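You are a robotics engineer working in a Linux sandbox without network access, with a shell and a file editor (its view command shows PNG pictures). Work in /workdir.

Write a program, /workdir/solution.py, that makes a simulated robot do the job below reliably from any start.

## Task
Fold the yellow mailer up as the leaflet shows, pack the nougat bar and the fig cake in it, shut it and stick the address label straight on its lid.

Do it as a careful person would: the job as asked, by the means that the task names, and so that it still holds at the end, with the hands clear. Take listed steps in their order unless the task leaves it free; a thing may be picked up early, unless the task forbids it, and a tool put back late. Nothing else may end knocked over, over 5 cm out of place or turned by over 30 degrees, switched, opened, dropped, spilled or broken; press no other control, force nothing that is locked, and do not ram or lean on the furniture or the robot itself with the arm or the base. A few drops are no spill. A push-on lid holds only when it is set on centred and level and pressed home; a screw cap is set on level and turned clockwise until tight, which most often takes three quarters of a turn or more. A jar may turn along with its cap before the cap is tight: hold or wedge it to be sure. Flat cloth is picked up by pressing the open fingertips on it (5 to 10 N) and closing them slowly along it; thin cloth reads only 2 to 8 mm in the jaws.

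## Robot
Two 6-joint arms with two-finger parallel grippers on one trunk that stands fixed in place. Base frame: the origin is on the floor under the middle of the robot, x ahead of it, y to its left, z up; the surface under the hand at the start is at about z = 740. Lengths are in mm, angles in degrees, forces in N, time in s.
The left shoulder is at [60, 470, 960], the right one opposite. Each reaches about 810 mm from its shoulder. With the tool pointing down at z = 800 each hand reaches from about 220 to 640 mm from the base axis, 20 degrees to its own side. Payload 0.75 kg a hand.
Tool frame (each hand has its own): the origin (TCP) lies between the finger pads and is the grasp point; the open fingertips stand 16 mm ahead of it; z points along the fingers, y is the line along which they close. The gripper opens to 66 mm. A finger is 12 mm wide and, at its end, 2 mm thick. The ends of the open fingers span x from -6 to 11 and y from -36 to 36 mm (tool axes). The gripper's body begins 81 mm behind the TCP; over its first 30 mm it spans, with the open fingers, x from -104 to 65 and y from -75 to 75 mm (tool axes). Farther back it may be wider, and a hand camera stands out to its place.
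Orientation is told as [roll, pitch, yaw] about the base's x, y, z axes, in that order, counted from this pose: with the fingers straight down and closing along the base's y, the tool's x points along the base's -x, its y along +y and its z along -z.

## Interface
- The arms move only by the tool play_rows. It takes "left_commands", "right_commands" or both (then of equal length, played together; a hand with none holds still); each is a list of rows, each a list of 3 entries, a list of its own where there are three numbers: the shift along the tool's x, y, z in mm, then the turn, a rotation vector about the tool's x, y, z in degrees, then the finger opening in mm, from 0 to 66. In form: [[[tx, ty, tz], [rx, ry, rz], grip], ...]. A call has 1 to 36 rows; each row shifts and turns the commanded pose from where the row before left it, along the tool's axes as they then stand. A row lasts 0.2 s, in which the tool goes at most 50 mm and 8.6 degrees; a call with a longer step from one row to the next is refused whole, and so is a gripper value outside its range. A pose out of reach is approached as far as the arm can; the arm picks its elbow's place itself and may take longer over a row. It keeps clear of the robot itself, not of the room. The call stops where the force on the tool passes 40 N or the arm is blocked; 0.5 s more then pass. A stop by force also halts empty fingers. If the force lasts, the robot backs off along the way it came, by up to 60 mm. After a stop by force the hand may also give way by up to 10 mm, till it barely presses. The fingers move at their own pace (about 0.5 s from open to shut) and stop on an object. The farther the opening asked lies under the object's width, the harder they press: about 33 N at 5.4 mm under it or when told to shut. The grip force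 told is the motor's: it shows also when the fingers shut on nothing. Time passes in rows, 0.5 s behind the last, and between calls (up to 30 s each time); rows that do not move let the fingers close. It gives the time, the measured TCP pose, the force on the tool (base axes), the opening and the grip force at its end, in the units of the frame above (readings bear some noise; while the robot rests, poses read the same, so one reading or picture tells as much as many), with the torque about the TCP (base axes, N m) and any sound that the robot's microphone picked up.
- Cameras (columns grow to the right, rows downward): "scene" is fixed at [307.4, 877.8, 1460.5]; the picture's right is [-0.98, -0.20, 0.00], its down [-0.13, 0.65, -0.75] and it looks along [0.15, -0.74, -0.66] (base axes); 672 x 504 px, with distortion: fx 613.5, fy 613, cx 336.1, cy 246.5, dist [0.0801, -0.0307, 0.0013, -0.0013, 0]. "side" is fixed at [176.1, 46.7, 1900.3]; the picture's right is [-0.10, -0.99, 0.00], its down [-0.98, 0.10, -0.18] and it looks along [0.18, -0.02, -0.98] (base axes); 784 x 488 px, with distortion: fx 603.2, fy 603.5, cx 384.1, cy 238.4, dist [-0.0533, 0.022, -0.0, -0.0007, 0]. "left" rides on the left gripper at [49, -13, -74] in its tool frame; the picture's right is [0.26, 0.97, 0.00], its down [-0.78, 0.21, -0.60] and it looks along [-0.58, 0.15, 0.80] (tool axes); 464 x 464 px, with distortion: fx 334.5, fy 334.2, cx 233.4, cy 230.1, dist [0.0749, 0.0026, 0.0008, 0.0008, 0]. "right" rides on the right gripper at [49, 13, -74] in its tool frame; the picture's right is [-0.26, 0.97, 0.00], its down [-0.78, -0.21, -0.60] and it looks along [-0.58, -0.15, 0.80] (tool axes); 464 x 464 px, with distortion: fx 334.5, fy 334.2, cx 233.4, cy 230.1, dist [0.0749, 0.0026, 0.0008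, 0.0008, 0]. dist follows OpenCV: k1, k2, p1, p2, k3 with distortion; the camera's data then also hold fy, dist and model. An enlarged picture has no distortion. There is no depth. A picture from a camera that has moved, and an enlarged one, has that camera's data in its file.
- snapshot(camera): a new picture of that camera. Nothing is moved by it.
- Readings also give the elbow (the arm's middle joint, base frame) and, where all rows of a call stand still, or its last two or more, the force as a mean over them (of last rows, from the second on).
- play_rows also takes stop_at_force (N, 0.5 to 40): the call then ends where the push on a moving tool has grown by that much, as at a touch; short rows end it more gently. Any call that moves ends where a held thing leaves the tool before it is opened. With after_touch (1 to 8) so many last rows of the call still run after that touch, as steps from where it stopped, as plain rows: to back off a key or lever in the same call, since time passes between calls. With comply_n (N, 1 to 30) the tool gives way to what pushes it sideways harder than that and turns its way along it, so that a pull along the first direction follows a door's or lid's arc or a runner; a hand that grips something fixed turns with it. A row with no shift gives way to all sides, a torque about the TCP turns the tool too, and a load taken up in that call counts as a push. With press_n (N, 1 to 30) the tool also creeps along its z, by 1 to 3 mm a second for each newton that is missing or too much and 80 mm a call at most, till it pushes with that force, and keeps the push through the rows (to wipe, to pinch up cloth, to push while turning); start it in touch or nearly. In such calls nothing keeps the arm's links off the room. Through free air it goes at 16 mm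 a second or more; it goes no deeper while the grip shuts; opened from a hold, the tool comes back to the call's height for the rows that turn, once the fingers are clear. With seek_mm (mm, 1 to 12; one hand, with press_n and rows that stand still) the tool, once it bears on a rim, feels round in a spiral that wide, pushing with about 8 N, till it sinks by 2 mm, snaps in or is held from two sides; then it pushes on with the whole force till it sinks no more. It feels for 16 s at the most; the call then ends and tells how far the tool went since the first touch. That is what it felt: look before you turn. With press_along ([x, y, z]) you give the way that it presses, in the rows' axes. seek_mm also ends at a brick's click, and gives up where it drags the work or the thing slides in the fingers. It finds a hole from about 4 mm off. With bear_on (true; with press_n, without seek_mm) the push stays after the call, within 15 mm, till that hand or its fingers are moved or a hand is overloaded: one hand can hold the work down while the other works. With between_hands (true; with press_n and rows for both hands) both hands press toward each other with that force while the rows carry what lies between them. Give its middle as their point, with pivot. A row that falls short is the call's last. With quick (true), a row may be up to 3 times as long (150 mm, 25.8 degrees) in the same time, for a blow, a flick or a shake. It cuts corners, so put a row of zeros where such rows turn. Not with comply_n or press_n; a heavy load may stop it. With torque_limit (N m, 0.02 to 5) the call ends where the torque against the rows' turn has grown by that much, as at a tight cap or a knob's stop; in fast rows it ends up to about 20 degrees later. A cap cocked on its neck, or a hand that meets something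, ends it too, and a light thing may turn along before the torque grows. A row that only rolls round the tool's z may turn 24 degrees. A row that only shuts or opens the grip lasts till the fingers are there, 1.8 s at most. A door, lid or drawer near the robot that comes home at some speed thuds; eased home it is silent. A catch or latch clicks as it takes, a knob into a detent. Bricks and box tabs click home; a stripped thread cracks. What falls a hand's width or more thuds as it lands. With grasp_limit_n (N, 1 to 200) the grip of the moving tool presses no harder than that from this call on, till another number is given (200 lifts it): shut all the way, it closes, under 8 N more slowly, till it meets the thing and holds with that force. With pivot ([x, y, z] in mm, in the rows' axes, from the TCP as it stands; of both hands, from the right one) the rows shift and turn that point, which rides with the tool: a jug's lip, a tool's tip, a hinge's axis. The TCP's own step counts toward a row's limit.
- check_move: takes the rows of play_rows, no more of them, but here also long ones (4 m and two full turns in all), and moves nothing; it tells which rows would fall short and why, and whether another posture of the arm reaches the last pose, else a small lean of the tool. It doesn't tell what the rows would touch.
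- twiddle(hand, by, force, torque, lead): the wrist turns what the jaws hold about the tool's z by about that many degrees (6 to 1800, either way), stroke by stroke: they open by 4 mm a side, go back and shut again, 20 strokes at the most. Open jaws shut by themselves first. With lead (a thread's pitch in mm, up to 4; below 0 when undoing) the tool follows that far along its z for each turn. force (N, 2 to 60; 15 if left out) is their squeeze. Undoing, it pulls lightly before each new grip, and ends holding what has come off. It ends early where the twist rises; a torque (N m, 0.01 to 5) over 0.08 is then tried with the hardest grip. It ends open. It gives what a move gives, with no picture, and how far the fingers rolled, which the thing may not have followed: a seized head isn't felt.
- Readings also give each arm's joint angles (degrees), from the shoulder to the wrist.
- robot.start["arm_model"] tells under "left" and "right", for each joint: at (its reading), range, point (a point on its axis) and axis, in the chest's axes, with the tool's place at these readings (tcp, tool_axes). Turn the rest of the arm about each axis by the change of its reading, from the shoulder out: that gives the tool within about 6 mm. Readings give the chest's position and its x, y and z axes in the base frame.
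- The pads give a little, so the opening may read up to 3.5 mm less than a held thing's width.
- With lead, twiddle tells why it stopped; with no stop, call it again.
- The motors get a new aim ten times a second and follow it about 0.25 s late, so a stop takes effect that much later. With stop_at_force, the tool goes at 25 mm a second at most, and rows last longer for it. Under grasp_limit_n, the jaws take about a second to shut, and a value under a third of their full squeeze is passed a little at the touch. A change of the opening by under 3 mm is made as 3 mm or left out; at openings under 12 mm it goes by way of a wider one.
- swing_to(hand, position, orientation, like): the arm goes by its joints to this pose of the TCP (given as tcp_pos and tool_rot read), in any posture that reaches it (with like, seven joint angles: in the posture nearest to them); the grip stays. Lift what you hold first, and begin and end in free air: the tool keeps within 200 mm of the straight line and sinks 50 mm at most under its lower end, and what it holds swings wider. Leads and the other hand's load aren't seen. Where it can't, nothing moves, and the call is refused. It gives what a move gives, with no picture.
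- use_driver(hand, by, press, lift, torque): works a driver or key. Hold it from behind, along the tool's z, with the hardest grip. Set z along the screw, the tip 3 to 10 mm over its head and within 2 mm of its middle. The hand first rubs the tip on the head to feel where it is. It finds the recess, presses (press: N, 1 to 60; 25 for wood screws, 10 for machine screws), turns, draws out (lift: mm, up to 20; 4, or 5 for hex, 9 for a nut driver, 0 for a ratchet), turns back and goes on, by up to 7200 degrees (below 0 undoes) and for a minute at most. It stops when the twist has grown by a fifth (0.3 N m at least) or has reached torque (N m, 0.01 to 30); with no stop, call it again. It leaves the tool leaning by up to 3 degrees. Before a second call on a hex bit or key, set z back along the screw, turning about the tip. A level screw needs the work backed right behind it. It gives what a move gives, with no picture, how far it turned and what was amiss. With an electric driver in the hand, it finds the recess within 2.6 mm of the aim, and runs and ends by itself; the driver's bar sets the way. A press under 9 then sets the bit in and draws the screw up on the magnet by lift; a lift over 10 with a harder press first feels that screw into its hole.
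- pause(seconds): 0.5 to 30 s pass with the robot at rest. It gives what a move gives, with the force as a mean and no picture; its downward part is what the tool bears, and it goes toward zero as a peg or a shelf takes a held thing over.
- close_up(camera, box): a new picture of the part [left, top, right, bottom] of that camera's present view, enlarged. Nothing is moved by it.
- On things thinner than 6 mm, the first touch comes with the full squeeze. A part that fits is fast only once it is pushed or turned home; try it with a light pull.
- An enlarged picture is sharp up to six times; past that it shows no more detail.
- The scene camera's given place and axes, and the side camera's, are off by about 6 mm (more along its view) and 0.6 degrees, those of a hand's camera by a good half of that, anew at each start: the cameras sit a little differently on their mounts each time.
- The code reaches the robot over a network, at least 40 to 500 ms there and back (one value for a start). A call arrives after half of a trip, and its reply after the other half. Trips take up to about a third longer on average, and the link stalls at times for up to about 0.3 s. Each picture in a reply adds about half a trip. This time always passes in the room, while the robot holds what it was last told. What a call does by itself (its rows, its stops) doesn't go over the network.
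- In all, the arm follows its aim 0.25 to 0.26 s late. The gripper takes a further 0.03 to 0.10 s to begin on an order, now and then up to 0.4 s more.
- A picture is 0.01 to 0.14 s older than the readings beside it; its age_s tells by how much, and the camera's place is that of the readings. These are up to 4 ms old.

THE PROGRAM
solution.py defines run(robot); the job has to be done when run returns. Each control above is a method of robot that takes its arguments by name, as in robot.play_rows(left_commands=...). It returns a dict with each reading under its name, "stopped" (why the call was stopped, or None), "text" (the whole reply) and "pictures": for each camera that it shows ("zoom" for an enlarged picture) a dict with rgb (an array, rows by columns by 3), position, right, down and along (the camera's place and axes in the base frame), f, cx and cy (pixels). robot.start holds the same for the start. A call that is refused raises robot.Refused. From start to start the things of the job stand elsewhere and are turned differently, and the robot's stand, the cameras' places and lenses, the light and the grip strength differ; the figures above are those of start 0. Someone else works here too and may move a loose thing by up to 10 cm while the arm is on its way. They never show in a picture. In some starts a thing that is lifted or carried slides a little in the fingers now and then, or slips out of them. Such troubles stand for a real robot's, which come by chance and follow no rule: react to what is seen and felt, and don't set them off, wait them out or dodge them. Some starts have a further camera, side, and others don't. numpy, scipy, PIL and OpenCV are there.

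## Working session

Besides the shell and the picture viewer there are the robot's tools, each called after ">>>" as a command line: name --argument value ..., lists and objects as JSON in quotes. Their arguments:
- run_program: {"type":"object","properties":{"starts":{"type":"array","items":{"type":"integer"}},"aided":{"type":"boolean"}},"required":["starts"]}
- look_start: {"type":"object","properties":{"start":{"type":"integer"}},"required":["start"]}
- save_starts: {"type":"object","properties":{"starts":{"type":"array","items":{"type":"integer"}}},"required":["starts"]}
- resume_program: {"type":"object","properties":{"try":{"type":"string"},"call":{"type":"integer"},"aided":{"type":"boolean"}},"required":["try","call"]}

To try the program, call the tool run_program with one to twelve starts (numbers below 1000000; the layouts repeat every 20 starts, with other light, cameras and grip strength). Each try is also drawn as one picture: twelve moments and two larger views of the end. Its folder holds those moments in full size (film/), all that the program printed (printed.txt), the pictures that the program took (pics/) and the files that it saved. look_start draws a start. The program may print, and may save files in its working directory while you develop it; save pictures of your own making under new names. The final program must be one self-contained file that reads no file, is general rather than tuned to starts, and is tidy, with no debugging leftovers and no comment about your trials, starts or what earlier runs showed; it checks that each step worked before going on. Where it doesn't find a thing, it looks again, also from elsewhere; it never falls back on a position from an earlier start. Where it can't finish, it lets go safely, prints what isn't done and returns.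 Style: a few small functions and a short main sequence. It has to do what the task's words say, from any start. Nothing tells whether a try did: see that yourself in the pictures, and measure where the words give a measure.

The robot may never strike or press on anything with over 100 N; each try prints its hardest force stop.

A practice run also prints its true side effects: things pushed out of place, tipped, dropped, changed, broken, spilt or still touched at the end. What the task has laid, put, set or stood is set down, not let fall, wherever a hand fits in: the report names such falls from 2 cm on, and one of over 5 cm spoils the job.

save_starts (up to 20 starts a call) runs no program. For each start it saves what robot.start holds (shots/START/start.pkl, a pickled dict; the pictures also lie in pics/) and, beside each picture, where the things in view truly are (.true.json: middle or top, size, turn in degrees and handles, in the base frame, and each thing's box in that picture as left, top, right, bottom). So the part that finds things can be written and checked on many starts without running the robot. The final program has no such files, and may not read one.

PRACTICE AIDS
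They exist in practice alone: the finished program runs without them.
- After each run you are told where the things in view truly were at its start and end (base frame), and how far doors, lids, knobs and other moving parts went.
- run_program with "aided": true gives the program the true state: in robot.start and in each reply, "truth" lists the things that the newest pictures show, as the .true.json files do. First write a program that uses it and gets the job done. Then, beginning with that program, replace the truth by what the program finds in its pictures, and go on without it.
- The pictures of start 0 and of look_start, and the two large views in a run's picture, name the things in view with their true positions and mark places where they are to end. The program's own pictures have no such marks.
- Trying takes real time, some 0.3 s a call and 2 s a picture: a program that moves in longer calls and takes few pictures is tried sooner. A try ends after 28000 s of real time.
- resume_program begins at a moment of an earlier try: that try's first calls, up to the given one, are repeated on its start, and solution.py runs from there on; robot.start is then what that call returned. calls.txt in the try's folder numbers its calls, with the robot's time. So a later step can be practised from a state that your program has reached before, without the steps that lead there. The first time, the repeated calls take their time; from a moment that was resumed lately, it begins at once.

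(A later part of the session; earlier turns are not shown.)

```bash
cd /workdir && wc -l src/*.py && cat src/a_*.py src/b_*.py src/c_*.py src/d_*.py
```

```text
  102 src/a_geometry.py
   62 src/b_mailer.py
  154 src/c_vision.py
   57 src/d_rig.py
  149 src/e_arms.py
  122 src/f_bench.py
   66 src/g_place.py
   48 src/h_hold.py
   53 src/i_walls.py
   88 src/j_sides.py
   48 src/k_lid.py
   69 src/l_goods.py
   36 src/m_label.py
   45 src/y_recover.py
   16 src/z_main.py
 1115 total
"""Folds the yellow mailer, packs the nougat bar and the fig cake, shuts it and sticks the label on.

Lengths are in mm, angles in degrees, forces in N. Poses are 4 x 4 matrices in the base frame.
The mailer's frame lies under the middle of its base: x along its length, y toward the lid, z up.
"""
from contextlib import suppress
from typing import NamedTuple
import cv2
import numpy as np
from scipy import ndimage
from scipy.optimize import least_squares
from scipy.spatial.transform import Rotation
TABLE=740.
HANDS=('left','right')
SIDE={'left':1,'right':-1}
EX,EY,EZ=np.eye(3)
class Trouble(Exception):
    """A step did not work."""
def unit(v): return np.asarray(v,float)/(np.linalg.norm(v,axis=-1,keepdims=True)+1e-12)
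def rot(vector): return Rotation.from_rotvec(np.array(vector,float),degrees=True).as_matrix()
def rotvec(R): return Rotation.from_matrix(R).as_rotvec(degrees=True)
def cos_sin(angle): return np.cos(np.radians(angle)),np.sin(np.radians(angle))
def Rx(angle):
    c,s=cos_sin(angle); return np.array([[1,0,0],[0,c,-s],[0,s,c]])
def Ry(angle):
    c,s=cos_sin(angle); return np.array([[c,0,s],[0,1,0],[-s,0,c]])
def Rz(angle):
    c,s=cos_sin(angle); return np.array([[c,-s,0],[s,c,0],[0,0,1]])
def pose(position,R):
    M=np.eye(4); M[:3,:3]=R; M[:3,3]=position; return M
def inv(M): return pose(-M[:3,:3].T@M[:3,3],M[:3,:3].T)
def shift(*offset): return pose(offset,np.eye(3))
def about(point,R): return pose(np.array(point,float)-R@point,R)
def apply(M,points): return np.asarray(points,float)@M[:3,:3].T+M[:3,3]
def on_table(x,y,yaw): return pose([x,y,TABLE],Rz(yaw))
def yaw_of(M): return np.degrees(np.arctan2(M[1,0],M[0,0]))
def wrap(angle,period=360): return (angle+period/2)%period-period/2
def axes(z,y=None,x=None):
    """Orientation with this z axis, and its y or x axis as near to the given one as can be."""
    z=unit(z); x=unit(np.cross(np.cross(z,x) if y is None else y,z))
    return np.array([x,np.cross(z,x),z]).T
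def nudge(M,change,centre=None):
    """Shifts a pose by the first three numbers and turns it about a centre by the last three."""
    return shift(*change[:3])@about(M[:3,3] if centre is None else centre,rot(change[3:6]))@M
def change_between(A,B,centre):
    E=A@inv(B); return np.r_[apply(E,centre)-centre,rotvec(E[:3,:3])]
def blend(A,B,t): return pose(A[:3,3]+(B[:3,3]-A[:3,3])*t,A[:3,:3]@rot(rotvec(A[:3,:3].T@B[:3,:3])*t))
def apart(A,B):
    """Distance and angle between two poses."""
    return np.array([np.linalg.norm(A[:3,3]-B[:3,3]),np.linalg.norm(rotvec(A[:3,:3].T@B[:3,:3]))])
def between(keys,steps):
    """Points along the polygon through the keys, no farther apart than the steps."""
    keys=np.array(keys,float); points=[]
    for a,b in zip(keys,keys[1:]):
        n=max(1,int(np.max(np.abs(b-a)/steps)+.99)); points+=[a+(b-a)*j/n for j in range(1,n+1)]
    return points
def corners(xs,ys,zs): return np.array([[x,y,z] for x in xs for y in ys for z in zs],float)
JOINT_LOW=np.array([-175,-104,2,-175,-105,-175.])
JOINT_HIGH=np.array([175,70,178,175,126,175.])
UPPER_ARM=np.array([60,0,300.])
FOREARM,WRIST=300.,199.7
TIP=np.array([2.5,0,14.5])
def shoulder(hand): return np.array([60,SIDE[hand]*470,960.])
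def links(hand,q):
    """The tool's pose, and a point on each joint's axis with that axis."""
    side=SIDE[hand]; waist=Rz(-side*q[0]); upper=waist@Ry(q[1]); fore=upper@Ry(q[2]); rolled=fore@Rz(-side*q[3])
    tool=rolled@Ry(q[4])@Rz(-side*q[5]); base=shoulder(hand); elbow=base+upper@UPPER_ARM; wrist=elbow+fore[:,2]*FOREARM
    directions=[-side*EZ,waist[:,1],waist[:,1],-side*fore[:,2],rolled[:,1],-side*tool[:,2]]
    return pose(wrist+tool[:,2]*WRIST,tool),np.array([base,base,elbow,wrist,wrist,wrist]),np.array(directions)
def forward(hand,q): return links(hand,q)[0]
def jacobian(hand,q):
    tool,points,directions=links(hand,q); return np.r_[np.cross(directions,tool[:3,3]-points).T,directions.T]
def inverse(hand,M,near=None):
    """Joint angles for a tool pose, with the wrist as near to the given angles as can be; None out of reach."""
    side=SIDE[hand]; w=M[:3,3]-M[:3,2]*WRIST-shoulder(hand); upper=np.linalg.norm(UPPER_ARM)
    cosine=(w@w-upper**2-FOREARM**2)/(2*upper*FOREARM)
    if abs(cosine)>1: return None
    bend=np.arccos(cosine); offset=np.arctan2(UPPER_ARM[0],UPPER_ARM[2])
    rise=np.arctan2(np.hypot(w[0],w[1]),w[2])-np.arctan2(FOREARM*np.sin(bend),upper+FOREARM*cosine)
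    arm=np.degrees([-side*np.arctan2(w[1],w[0]),rise-offset,bend+offset]); G=(Rz(-side*arm[0])@Ry(arm[1]+arm[2])).T@M[:3,:3]
    wrist=np.degrees([-side*np.arctan2(G[1,2],G[0,2]),np.arccos(np.clip(G[2,2],-1,1)),-side*np.arctan2(G[2,1],-G[2,0])])
    if near is not None:
        options=[near[3:]+wrap(v-near[3:]) for v in (wrist,wrist*[1,-1,1]+[180,0,180])]
        wrist=min(options,key=lambda v:np.abs(v-near[3:]).sum())
    return np.r_[arm,wrist]
def within_limits(q,margin=0): return q is not None and (q>JOINT_LOW+margin).all() and (q<JOINT_HIGH-margin).all()
def hand_shape(width):
    """Convex pieces of a gripper in its tool frame; the first six are the fingers."""
    sections=[corners(xs,(width/2,width/2+thick),[z]) for z,xs,thick in ((15,(-3,8),2),(-10,(-13,14),12),(-38,(-24,21),24),(-55,(-28,29),26))]
    fingers=[np.r_[a,b]*[1,side,1] for a,b in zip(sections,sections[1:]) for side in (1,-1)]
    bracket=np.array([(x,y,z) for x,z in ((-40,-117),(-105,-97),(-115,-120),(-72,-139),(-40,-135)) for y in (-22,22)])
    return fingers+[corners((-21,21),(-width/2-28,width/2+28),(-55,-78)),corners((-28,22),(-76,76),(-77,-100)),
        corners((22,64),(-23,23),(-73,-95)),corners((-40,30),(-30,30),(-87,-230)),bracket]
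def tip(point,R,beside=0):
    """Tool pose with the middle between the fingertips, or a point beside it, at the given point."""
    return pose(np.array(point,float)-R@(TIP+[0,beside,0]),R)
def finger(point,R,width,toward):
    """Tool pose with the tip of the finger that lies toward a direction at the given point."""
    return tip(point,R,width/2*np.sign(R[:,1]@toward))
def lean(tilt,azimuth,roll=0):
    """Fingers pointing down and leaning by tilt toward an azimuth; at roll 0 they close in the leaning plane."""
    return Rz(azimuth)@Ry(-tilt)@axes(-EZ,y=EX)@Rz(roll)
CARD=2.8
def mirrored(outline): return [(-x,y) for x,y in outline[::-1]]
def cutting_pattern():
    """For each panel: its parent, a point on their crease, the crease's axis and the outline in the flat blank."""
    middle={'base':(None,None,None,[(98.2,-59),(98.2,59)]),
        'front':('base',(0,-59),(-1,0),[(0,-108.5),(5,-109.8),(8.7,-113.5),(10,-118.5),(95,-118.5),(95,-59)]),
        'back':('base',(0,59),(1,0),[(95,59),(95,118)]),
        'lid':('back',(0,118),(1,0),[(87,118),(87,232.5)]),
        'tuck':('lid',(0,232.5),(1,0),[(82.3,232.5),(82.3,264.5),(80.8,272.2),(76.4,278.6),(70,283),(62.3,284.5)])}
    ear=[(95,62),(145.7,62),(149.7,66),(149.7,99.5),(124,113.7),(95,115.5)]
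    ends={'outer':('base',[(98.2,-60.4),(157.2,-60.4),(157.2,60.4),(98.2,60.4)]),
        'top':('outer',[(157.2,-56.2),(164,-56.2),(164,56.2),(157.2,56.2)]),
        'inner':('top',[(164,-56.2),(220.6,-53),(220.6,53),(164,56.2)]),
        'back ear':('back',ear),'front ear':('front',[(x,-y) for x,y in ear[::-1]]),
        'wing':('lid',[(87,119.5),(95,121.5),(104,126.5),(113,134.5),(123,147),(136.5,167.5),(136.5,207),(87,225)])}
    panels={name:(*crease,half+mirrored(half)) for name,(*crease,half) in middle.items()}
    for end in HANDS:
        for name,(parent,outline) in ends.items():
            parent=parent if parent in middle else f'{end} {parent}'; sign=-SIDE[end]
            panels[f'{end} {name}']=(parent,(sign*outline[0][0],0),(0,-sign),outline if sign>0 else mirrored(outline))
    return panels
PANELS=cutting_pattern()
NAMES=list(PANELS)
def panel_poses(angles):
    """Where each panel's part of the flat blank has got to, in the mailer's frame."""
    poses={'base':np.eye(4)}
    for name in NAMES[1:]:
        parent,point,axis,_=PANELS[name]; turn=(Rx if axis[0] else Ry)(sum(axis)*angles[name])
        poses[name]=poses[parent]@about([*point,CARD/2],turn)
    return poses
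def lineage(name): return [name]+lineage(PANELS[name][0]) if name else []
HANGS_ON=np.array([[other in lineage(name) for other in NAMES[1:]] for name in NAMES])
def draw_sheet():
    sheet=np.full((1280,1280),-1,np.int16)
    for i,name in enumerate(NAMES): cv2.fillPoly(sheet,[np.round(np.array(PANELS[name][3])*2+640).astype(np.int32)],i)
    return sheet
SHEET=draw_sheet()
def panel_at(points):
    """Number of the panel at each point of the flat blank, -1 beside it."""
    cell=np.clip(points[...,:2]*2+640.5,0,1279).astype(int); return SHEET[cell[...,1],cell[...,0]]
def outline_marks(step=5):
    """Points along all outlines: their panel, place, outward direction, and the panel beyond them (-1 at a cut edge)."""
    marks=[]
    for i,name in enumerate(NAMES):
        outline=np.c_[PANELS[name][3],np.full(len(PANELS[name][3]),CARD/2)]
        for a,b in zip(outline,np.roll(outline,-1,0)):
            n=int(np.linalg.norm(b-a)/step); marks+=[(i,a+(b-a)*(j+.5)/n,np.cross(unit(b-a),EZ)) for j in range(n)]
    panel,place,outward=map(np.array,zip(*marks)); return panel,place,outward,panel_at(place+outward*.9)
MARK_PANEL,MARK_PLACE,MARK_OUT,MARK_BEYOND=outline_marks()
FACE_PLACE=corners(np.arange(-217,220,14),np.arange(-112,285,14),[CARD/2])
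FACE_PLACE=FACE_PLACE[panel_at(FACE_PLACE)>=0]
class Mailer:
    """What is believed of the mailer: its pose, the angle of each crease and how doubtful that is."""
    def __init__(self,where,angles=None):
        self.pose=where; self.angles=dict(angles or dict.fromkeys(NAMES[1:],0.)); self.doubt=dict.fromkeys(NAMES[1:],.5)
    def bend(self,name,angle,doubt=10.):
        self.angles[name]=float(angle); self.doubt[name]=doubt
    def frames(self): return self.pose@np.array(list(panel_poses(self.angles).values()))
    def points(self):
        """Points spread over all its panels."""
        frames=self.frames()[panel_at(FACE_PLACE)]
        return np.einsum('nij,nj->ni',frames[:,:3,:3],FACE_PLACE)+frames[:,:3,3]
class Camera:
    """A picture with its lens, the place it was taken from, and the pixels that the robot itself may cover."""
    def __init__(self,picture):
        self.rgb=picture['rgb'].astype(np.float32); self.size=np.array(self.rgb.shape[1::-1])
        self.focal=np.array([picture['f'],picture.get('fy',picture['f'])]); self.centre=np.array([picture['cx'],picture['cy']])
        self.distortion=np.array(picture.get('dist',np.zeros(5)),float); self.hidden=np.zeros(self.rgb.shape[:2],np.uint8)
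        self.pose=pose(picture['position'],axes(picture['along'],x=picture['right'])); self.play=1.
    def project(self,points,where=None):
        local=apply(inv(self.pose if where is None else where),points); depth=np.maximum(local[...,2],1e-3)
        x,y=np.clip(local[...,0]/depth,-9,9),np.clip(local[...,1]/depth,-9,9); r=np.minimum(x*x+y*y,1.3)
        k1,k2,p1,p2,k3=self.distortion; gain=1+r*(k1+r*(k2+r*k3))
        return np.stack([x*gain+2*p1*x*y+p2*(r+2*x*x),y*gain+2*p2*x*y+p1*(r+2*y*y)],-1)*self.focal+self.centre
    def hide(self,piece,margin=5):
        depth=apply(inv(self.pose),piece)[:,2]; ahead=depth>10
        if ahead.sum()>2:
            hull=cv2.convexHull(self.project(piece[ahead]).astype(np.int32)); rim=int(2*margin*self.focal[0]/max(depth.max(),100))
            cv2.fillPoly(self.hidden,[hull],1); cv2.polylines(self.hidden,[hull],True,1,rim+1)
    def sample(self,points,where=None):
        """Colour at each point, and whether the picture shows that point."""
        pixels=self.project(points,where).astype(np.float32); shape=pixels.shape[:-1]
        pixels=np.resize(pixels,(pixels.size//2000+1,1000,2)); count=int(np.prod(shape))
        colour=cv2.remap(self.rgb,pixels,None,cv2.INTER_LINEAR).reshape(-1,3)[:count]
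        hidden=cv2.remap(self.hidden,pixels,None,cv2.INTER_NEAREST,borderValue=1).ravel()[:count]
        return colour.reshape(*shape,3),hidden.reshape(shape)==0
def yellowness(colour): return (colour[...,:2].min(-1)-colour[...,2])/(colour.sum(-1)+30)
def like_card(colour): return np.clip((yellowness(colour)-.17)/.08,0,1)
def like_table(colour):
    red,green,blue=np.moveaxis(colour/(colour.sum(-1,keepdims=True)+30),-1,0)
    return np.clip(np.minimum(2*green-red-blue-.05,green-red-.01)/.04,0,1)
def bare_table(colour,picture):
    """Whether colours are those of the table in a picture, in light or shade; dark things mirror its green, but more dimly."""
    green=lambda colour:(2*colour[...,1]-colour[...,0]-colour[...,2])/(colour.sum(-1)+10)
    table=picture[like_table(picture)>.9]
    if len(table)<100: return np.zeros(colour.shape[:-1],bool)
    return (like_table(colour)>.6)&(green(colour)>.72*np.median(green(table)))&(colour.sum(-1)>.41*np.median(table.sum(-1)))
def like_goods(colour): return 1-np.maximum(like_table(colour),like_card(colour))
def like_paper(colour): return np.clip((colour.min(-1)-95)/60,0,1)*like_goods(colour)
def like_cream(colour): return np.clip((colour.min(-1)-50)/30,0,1)*like_goods(colour)
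def like_purple(colour): return np.clip((colour[...,::2].min(-1)-colour[...,1])/(colour.sum(-1)+30)/.04-.25,0,1)
def card_ahead(frames,eye,targets,skip=-1):
    """How far the rays from the eye go till they meet card, as a share of the way to their targets."""
    nearest=np.full(len(targets),np.inf)
    for i,frame in enumerate(frames):
        start=apply(inv(frame),eye); way=(targets-eye)@frame[:3,:3]
        for face in (.3,CARD-.3):
            t=(face-start[2])/(way[:,2]+1e-9); met=(panel_at(start+way*t[:,None])==i)&(t>0)&(skip!=i)
            nearest=np.where(met,np.minimum(nearest,t),nearest)
    return nearest
def visible_edges(frames,eye):
    """Marks on the outline of the faces turned to the eye: panel, place, direction along and across the edge, and kind.

    The kind is 0 before the background, 1 where the cut edge shows beyond the mark, 2 before more card.
    """
    R=frames[MARK_PANEL,:3,:3]; place=np.einsum('nij,nj->ni',R,MARK_PLACE)+frames[MARK_PANEL,:3,3]
    out=np.einsum('nij,nj->ni',R,MARK_OUT); normal=R[:,:,2]; along=np.cross(normal,out); sight=unit(eye-place)
    across=unit(np.cross(along,sight)); across*=np.sign((across*out).sum(1))[:,None]; cut=MARK_BEYOND<0
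    place=place+CARD/2*np.where(cut[:,None],normal*np.sign((normal*sight).sum(1))[:,None],across)
    distance=np.linalg.norm(place-eye,axis=1); free=card_ahead(frames,eye,place,MARK_PANEL)>1-3/distance
    backed=np.isfinite(card_ahead(frames,eye,place+4*across)); faced=np.isfinite(card_ahead(frames,eye,place-2.5*across))
    kind=np.where(backed,np.where((out*sight).sum(1)>.35,1,2),0); keep=free&faced&(cut|~backed)
    return MARK_PANEL[keep],place[keep],along[keep],across[keep],kind[keep]
def edge_offsets(camera,where,place,along,across,kind,reach):
    """How far across each edge the picture shows it, how sure that is, and whether the place is in view at all."""
    offset=np.linspace(-1,1,31)*reach[:,None]; half=np.maximum(.9*np.linalg.norm(place-where[:3,3],axis=1)/camera.focal[0],np.maximum(reach/12,.6))
    def beside(side):
        points=place[:,None]+across[:,None]*(offset+side*half[:,None])[...,None]
        colour,shown=camera.sample(points[:,:,None]+along[:,None,None]*np.array([-1.7,0,1.7])[:,None],where)
        return colour.mean(2),shown.all(2)
    (inside,shown),(outside,_),(deep,_),(far,clear)=beside(-1),beside(1),beside(-2),beside(2)
    level=lambda colour:colour[...,:2].mean(-1)-colour[...,2]
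    drop=(level(inside)-level(outside))/(np.maximum(level(deep),level(far)).clip(0)+12)
    paler=np.clip((yellowness(deep)-yellowness(far))/.2,0,1); kind=kind[:,None]
    strength=np.select([kind==0,kind==1],[drop.clip(0)*paler,drop.clip(0)*(.5+.5*paler)],np.abs(drop)*.8)
    strength=(strength*(yellowness(deep)>.2)*shown*clear)**2
    weight=strength*np.exp(-2*(offset/reach[:,None])**2); best=weight.argmax(1)[:,None]
    near=np.abs(offset-np.take_along_axis(offset,best,1))<=1.5*half[:,None]
    found=(offset*strength*near).sum(1)/((strength*near).sum(1)+1e-9); peak=np.take_along_axis(strength,best,1)[:,0]
    return found,peak/(peak+.04)*(weight*near).sum(1)/(weight.sum(1)+1e-9),shown[:,15]&clear[:,15]
def edge_slopes(frames,panel,place,across):
    """How far each mark moves across its edge with the mailer's shift, its turn and each crease's angle."""
    arms=[np.cross(place-frames[0,:3,3],across)]
    for i,name in enumerate(NAMES[1:],1):
        _,point,axis,_=PANELS[name]; lever=np.cross(place-apply(frames[i],[*point,CARD/2]),across)
        arms.append((lever@frames[i,:3,:2]@axis*HANGS_ON[panel,i-1])[:,None])
    return np.c_[across,np.radians(np.hstack(arms))]
class Fit:
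    """The mailer's model fitted to its edges in some pictures; doubt is the spread of the belief it starts from."""
    def __init__(self,cameras,belief,doubt):
        self.cameras=cameras; self.belief=belief; self.own=len(doubt)
        self.doubt=np.r_[doubt,np.repeat([camera.play for camera in cameras],3)]; self.change=np.zeros(len(self.doubt))
        for share in (1,1,.6,.6,.35,.2,.1,.05,0): self.improve(share)
    def mailer(self):
        angles={name:self.belief.angles[name]+change for name,change in zip(NAMES[1:],self.change[6:])}
        return Mailer(nudge(self.belief.pose,self.change),angles)
    def measure(self,share):
        frames=self.mailer().frames(); rows=[]
        for k,camera in enumerate(self.cameras):
            columns=slice(self.own+3*k,self.own+3*k+3); where=shift(*self.change[columns])@camera.pose
            panel,place,along,across,kind=visible_edges(frames,where[:3,3])
            slope=np.zeros((len(place),len(self.doubt))); slope[:,:self.own]=edge_slopes(frames,panel,place,across); slope[:,columns]=-across
            reach=np.minimum(2.5+2.2*share*np.linalg.norm(slope*self.doubt,axis=1),35)
            found,sure,shown=edge_offsets(camera,where,place,along,across,kind,reach)
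            rows.append([column[shown] for column in (slope,found,sure,reach,panel,kind)])
        return [np.concatenate(column) for column in zip(*rows)]
    def improve(self,share):
        slope,found,sure,reach,panel,kind=self.measure(share); step=np.zeros(len(self.doubt))
        base=.25*sure*np.where(kind>0,.5 if share<.5 else .1,1)
        for narrow in (.5,.25,.18,.18):
            spread=np.maximum(reach*narrow,.7); weight=base/(1+((found-slope@step)/spread)**2)**2/np.maximum(reach/8,.7)**2
            information=slope.T*weight@slope+np.diag(self.doubt**-2.)
            step=np.linalg.solve(information,slope.T@(weight*found)-self.change/self.doubt**2)
        self.change+=step; self.covariance=np.linalg.inv(information); self.spread=np.sqrt(np.diag(self.covariance))
        self.matched=(sure>.4)&(np.abs(found-slope@step)<1.5); self.panel=panel; self.kind=kind
    def score(self):
        """Share of the outline in view that the pictures bear out."""
        return self.matched[self.kind==0].sum()/((self.kind==0).sum()+8)
    def differs(self,other):
        mine,theirs=self.mailer().angles,other.mailer().angles
        return any(abs(mine[name]-theirs[name])>20 for name in mine)
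    def support(self):
        """How much the marks speak for this fit; edges before more card show less often, and so count less."""
        return (self.matched*np.array([1,.6,.27])[self.kind]-np.array([.5,.25,.07])[self.kind]).sum()
def best_pose(rate,guess,reach,step,turn,turn_step):
    """Tries the poses on a grid in the plane of a guess; gives the best rating and its pose."""
    grid=lambda limit,size:np.arange(-int(limit/size),int(limit/size)+1)*size
    offsets=corners(grid(reach,step),grid(reach,step),[0])@guess[:3,:3].T; found=[]
    for yaw in grid(turn,turn_step):
        turned=guess@about([0,0,0],Rz(yaw)); ratings=rate(turned,offsets)-1e-5*(np.linalg.norm(offsets,axis=1)+abs(yaw))
        found.append((ratings.max(),shift(*offsets[ratings.argmax()])@turned))
    return max(found,key=lambda entry:entry[0])
def search_mailer(cameras,belief,reach,turn):
    """Pose near the believed one at which the mailer's panels cover card and no table in the pictures."""
    points=apply(inv(belief.pose),belief.points())[::2]
    def rate(where,offsets):
        samples=[camera.sample(apply(where,points)+offsets[:,None]) for camera in cameras]
        return sum(((like_card(colour)-like_table(colour))*shown).mean(1) for colour,shown in samples)
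    return best_pose(rate,best_pose(rate,belief.pose,reach,16,turn,8)[1],12,4,6,2)[1]
def rate_block(cameras,size,likeness,margin):
    """Rates poses of a block's top by how the pictures change across its silhouette: 1 is a perfect match."""
    half=np.array(size)/2; along=np.linspace(-.85,.85,7); out=np.repeat([EX,EY,-EX,-EY],len(along),0)
    rim=(out+np.cross(EZ,out)*np.tile(along,4)[:,None])*half
    def rate(where,offsets):
        total=seen=0
        for camera in cameras:
            facing=((apply(inv(where),camera.pose[:3,3])-rim)*out).sum(1)>0; edge=rim-np.outer(facing,EZ)*size[2]
            (inside,shown),(outside,clear)=[camera.sample(apply(where,edge+side*margin*out)+offsets[:,None]) for side in (-1,1)]
            total=total+((likeness(inside)-likeness(outside))*shown*clear).sum(1); seen=seen+(shown*clear).sum(1)
        return total/np.maximum(seen,.75*len(rim))
    return rate
def find_block(cameras,size,likeness,guess,reach,turn):
    """Rating and pose of the top of a block near a guess."""
    for margin,step in ((7,8),(3,3),(1.5,1),(1,.4)):
        guess=best_pose(rate_block(cameras,size,likeness,margin),guess,reach,step,turn,step)[1]; reach=turn=1.3*step
    return rate_block(cameras,size,likeness,5)(guess,np.zeros((1,3)))[0],guess
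ARM_DOUBT=np.r_[1.5,1.5,1.5,4,2,3,0,.08,.08,.2,.3,0,6,6,6,.5,.5,.5,3,3,3,.35,.35,.35]
FIXED_CAMERA_DOUBT=np.array([8,8,10,.6,.6,.6])
MIDDLE=np.array([400,0,TABLE])
def told_pose(reading,hand):
    turn=Rotation.from_euler('xyz',reading[hand+'_tool_rot'],degrees=True).as_matrix()
    return pose(reading[hand+'_tcp_pos'],turn@np.diag([-1,1,-1]))
def told_joints(reading,hand):
    """The joint readings, refined by the finer reading of the tool's pose."""
    q=np.delete(reading[hand+'_joint angles'],2).astype(float); told=told_pose(reading,hand); weight=np.repeat([1,2],3)
    slope=jacobian(hand,q)*(weight*np.repeat([np.pi/180,1],3))[:,None]; error=change_between(told,forward(hand,q),told[:3,3])*weight
    return q+np.linalg.solve(slope.T@slope+4*np.eye(6),slope.T@error)
def weight_torques(hand,q):
    tool,points,directions=links(hand,q); masses=np.array([(points[1]+points[2])/2,(points[2]+points[3])/2,points[3]+tool[:3,2]*85])
    levers=np.array([(masses[first:]-point).sum(0) for point,first in zip(points,(0,0,1,2,2,2))])
    return .0085*(levers[:,0]*directions[:,1]-levers[:,1]*directions[:,0])
class Rig:
    """Where the hands and cameras truly are, given what they read.

    An arm's errors are its joints' offsets, their sag under its weight, the shift of its foot and that of its camera.
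    """
    def __init__(self,start):
        told={name:Camera(picture).pose for name,picture in start['pictures'].items()}
        self.mount={hand:inv(told_pose(start,hand))@told.pop(hand) for hand in HANDS}
        self.told=told; self.fixed=dict(told); self.errors={hand:np.zeros(len(ARM_DOUBT)) for hand in HANDS}; self.views=[]
    def tool(self,hand,q,errors=None):
        errors=self.errors[hand] if errors is None else errors
        return nudge(forward(hand,q+errors[:6]+errors[6:12]*weight_torques(hand,q)),errors[12:18],MIDDLE)
    def camera(self,hand,q,errors=None):
        errors=self.errors[hand] if errors is None else errors
        return self.tool(hand,q,errors)@nudge(self.mount[hand],errors[18:])
    def joints(self,hand,M,near=None):
        """Joint readings at which the tool truly is at a pose; None out of reach."""
        q=inverse(hand,M,near)
        for _ in range(3):
            if q is None: break
            q=inverse(hand,forward(hand,q)@inv(self.tool(hand,q))@M,q)
        return q
    def add_view(self,hand,q,fit,where):
        """Notes how a hand's camera saw the mailer while it lay at a known pose."""
        covariance=fit.covariance[:6,:6]+np.diag([.5,.5,.5,.1,.1,.1])**2; seen=inv(fit.cameras[0].pose)@fit.mailer().pose
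        self.views.append([where,hand,q,seen,np.linalg.cholesky(np.linalg.inv(covariance)).T])
    def solve(self):
        """Fits the arms' errors to all views. Gives the shift of the whole scene that goes with them."""
        def unpack(x):
            return about(MIDDLE,Rz(x[2]))@shift(x[0],x[1],0),dict(zip(HANDS,x[3:].reshape(2,-1)*ARM_DOUBT))
        def residuals(x):
            moved,errors=unpack(x); parts=[x[3:]]
            for where,hand,q,seen,weight in self.views:
                parts.append(weight@change_between(self.camera(hand,q,errors[hand])@seen,moved@where,where[:3,3]))
            for name,told in self.told.items(): parts.append(change_between(moved@self.fixed[name],told,told[:3,3])/FIXED_CAMERA_DOUBT)
            return np.concatenate(parts)
        start=np.concatenate([np.zeros(3)]+[self.errors[hand]/(ARM_DOUBT+1e-9) for hand in HANDS])
        result=least_squares(residuals,start,loss='soft_l1',f_scale=2,max_nfev=8); moved,self.errors=unpack(result.x)
        self.fixed={name:moved@where for name,where in self.fixed.items()}
        for view in self.views: view[0]=moved@view[0]
        note('solve',len(self.views),round(result.cost,1),result.x[:3],*[self.errors[hand][:6] for hand in HANDS])
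        return moved
```

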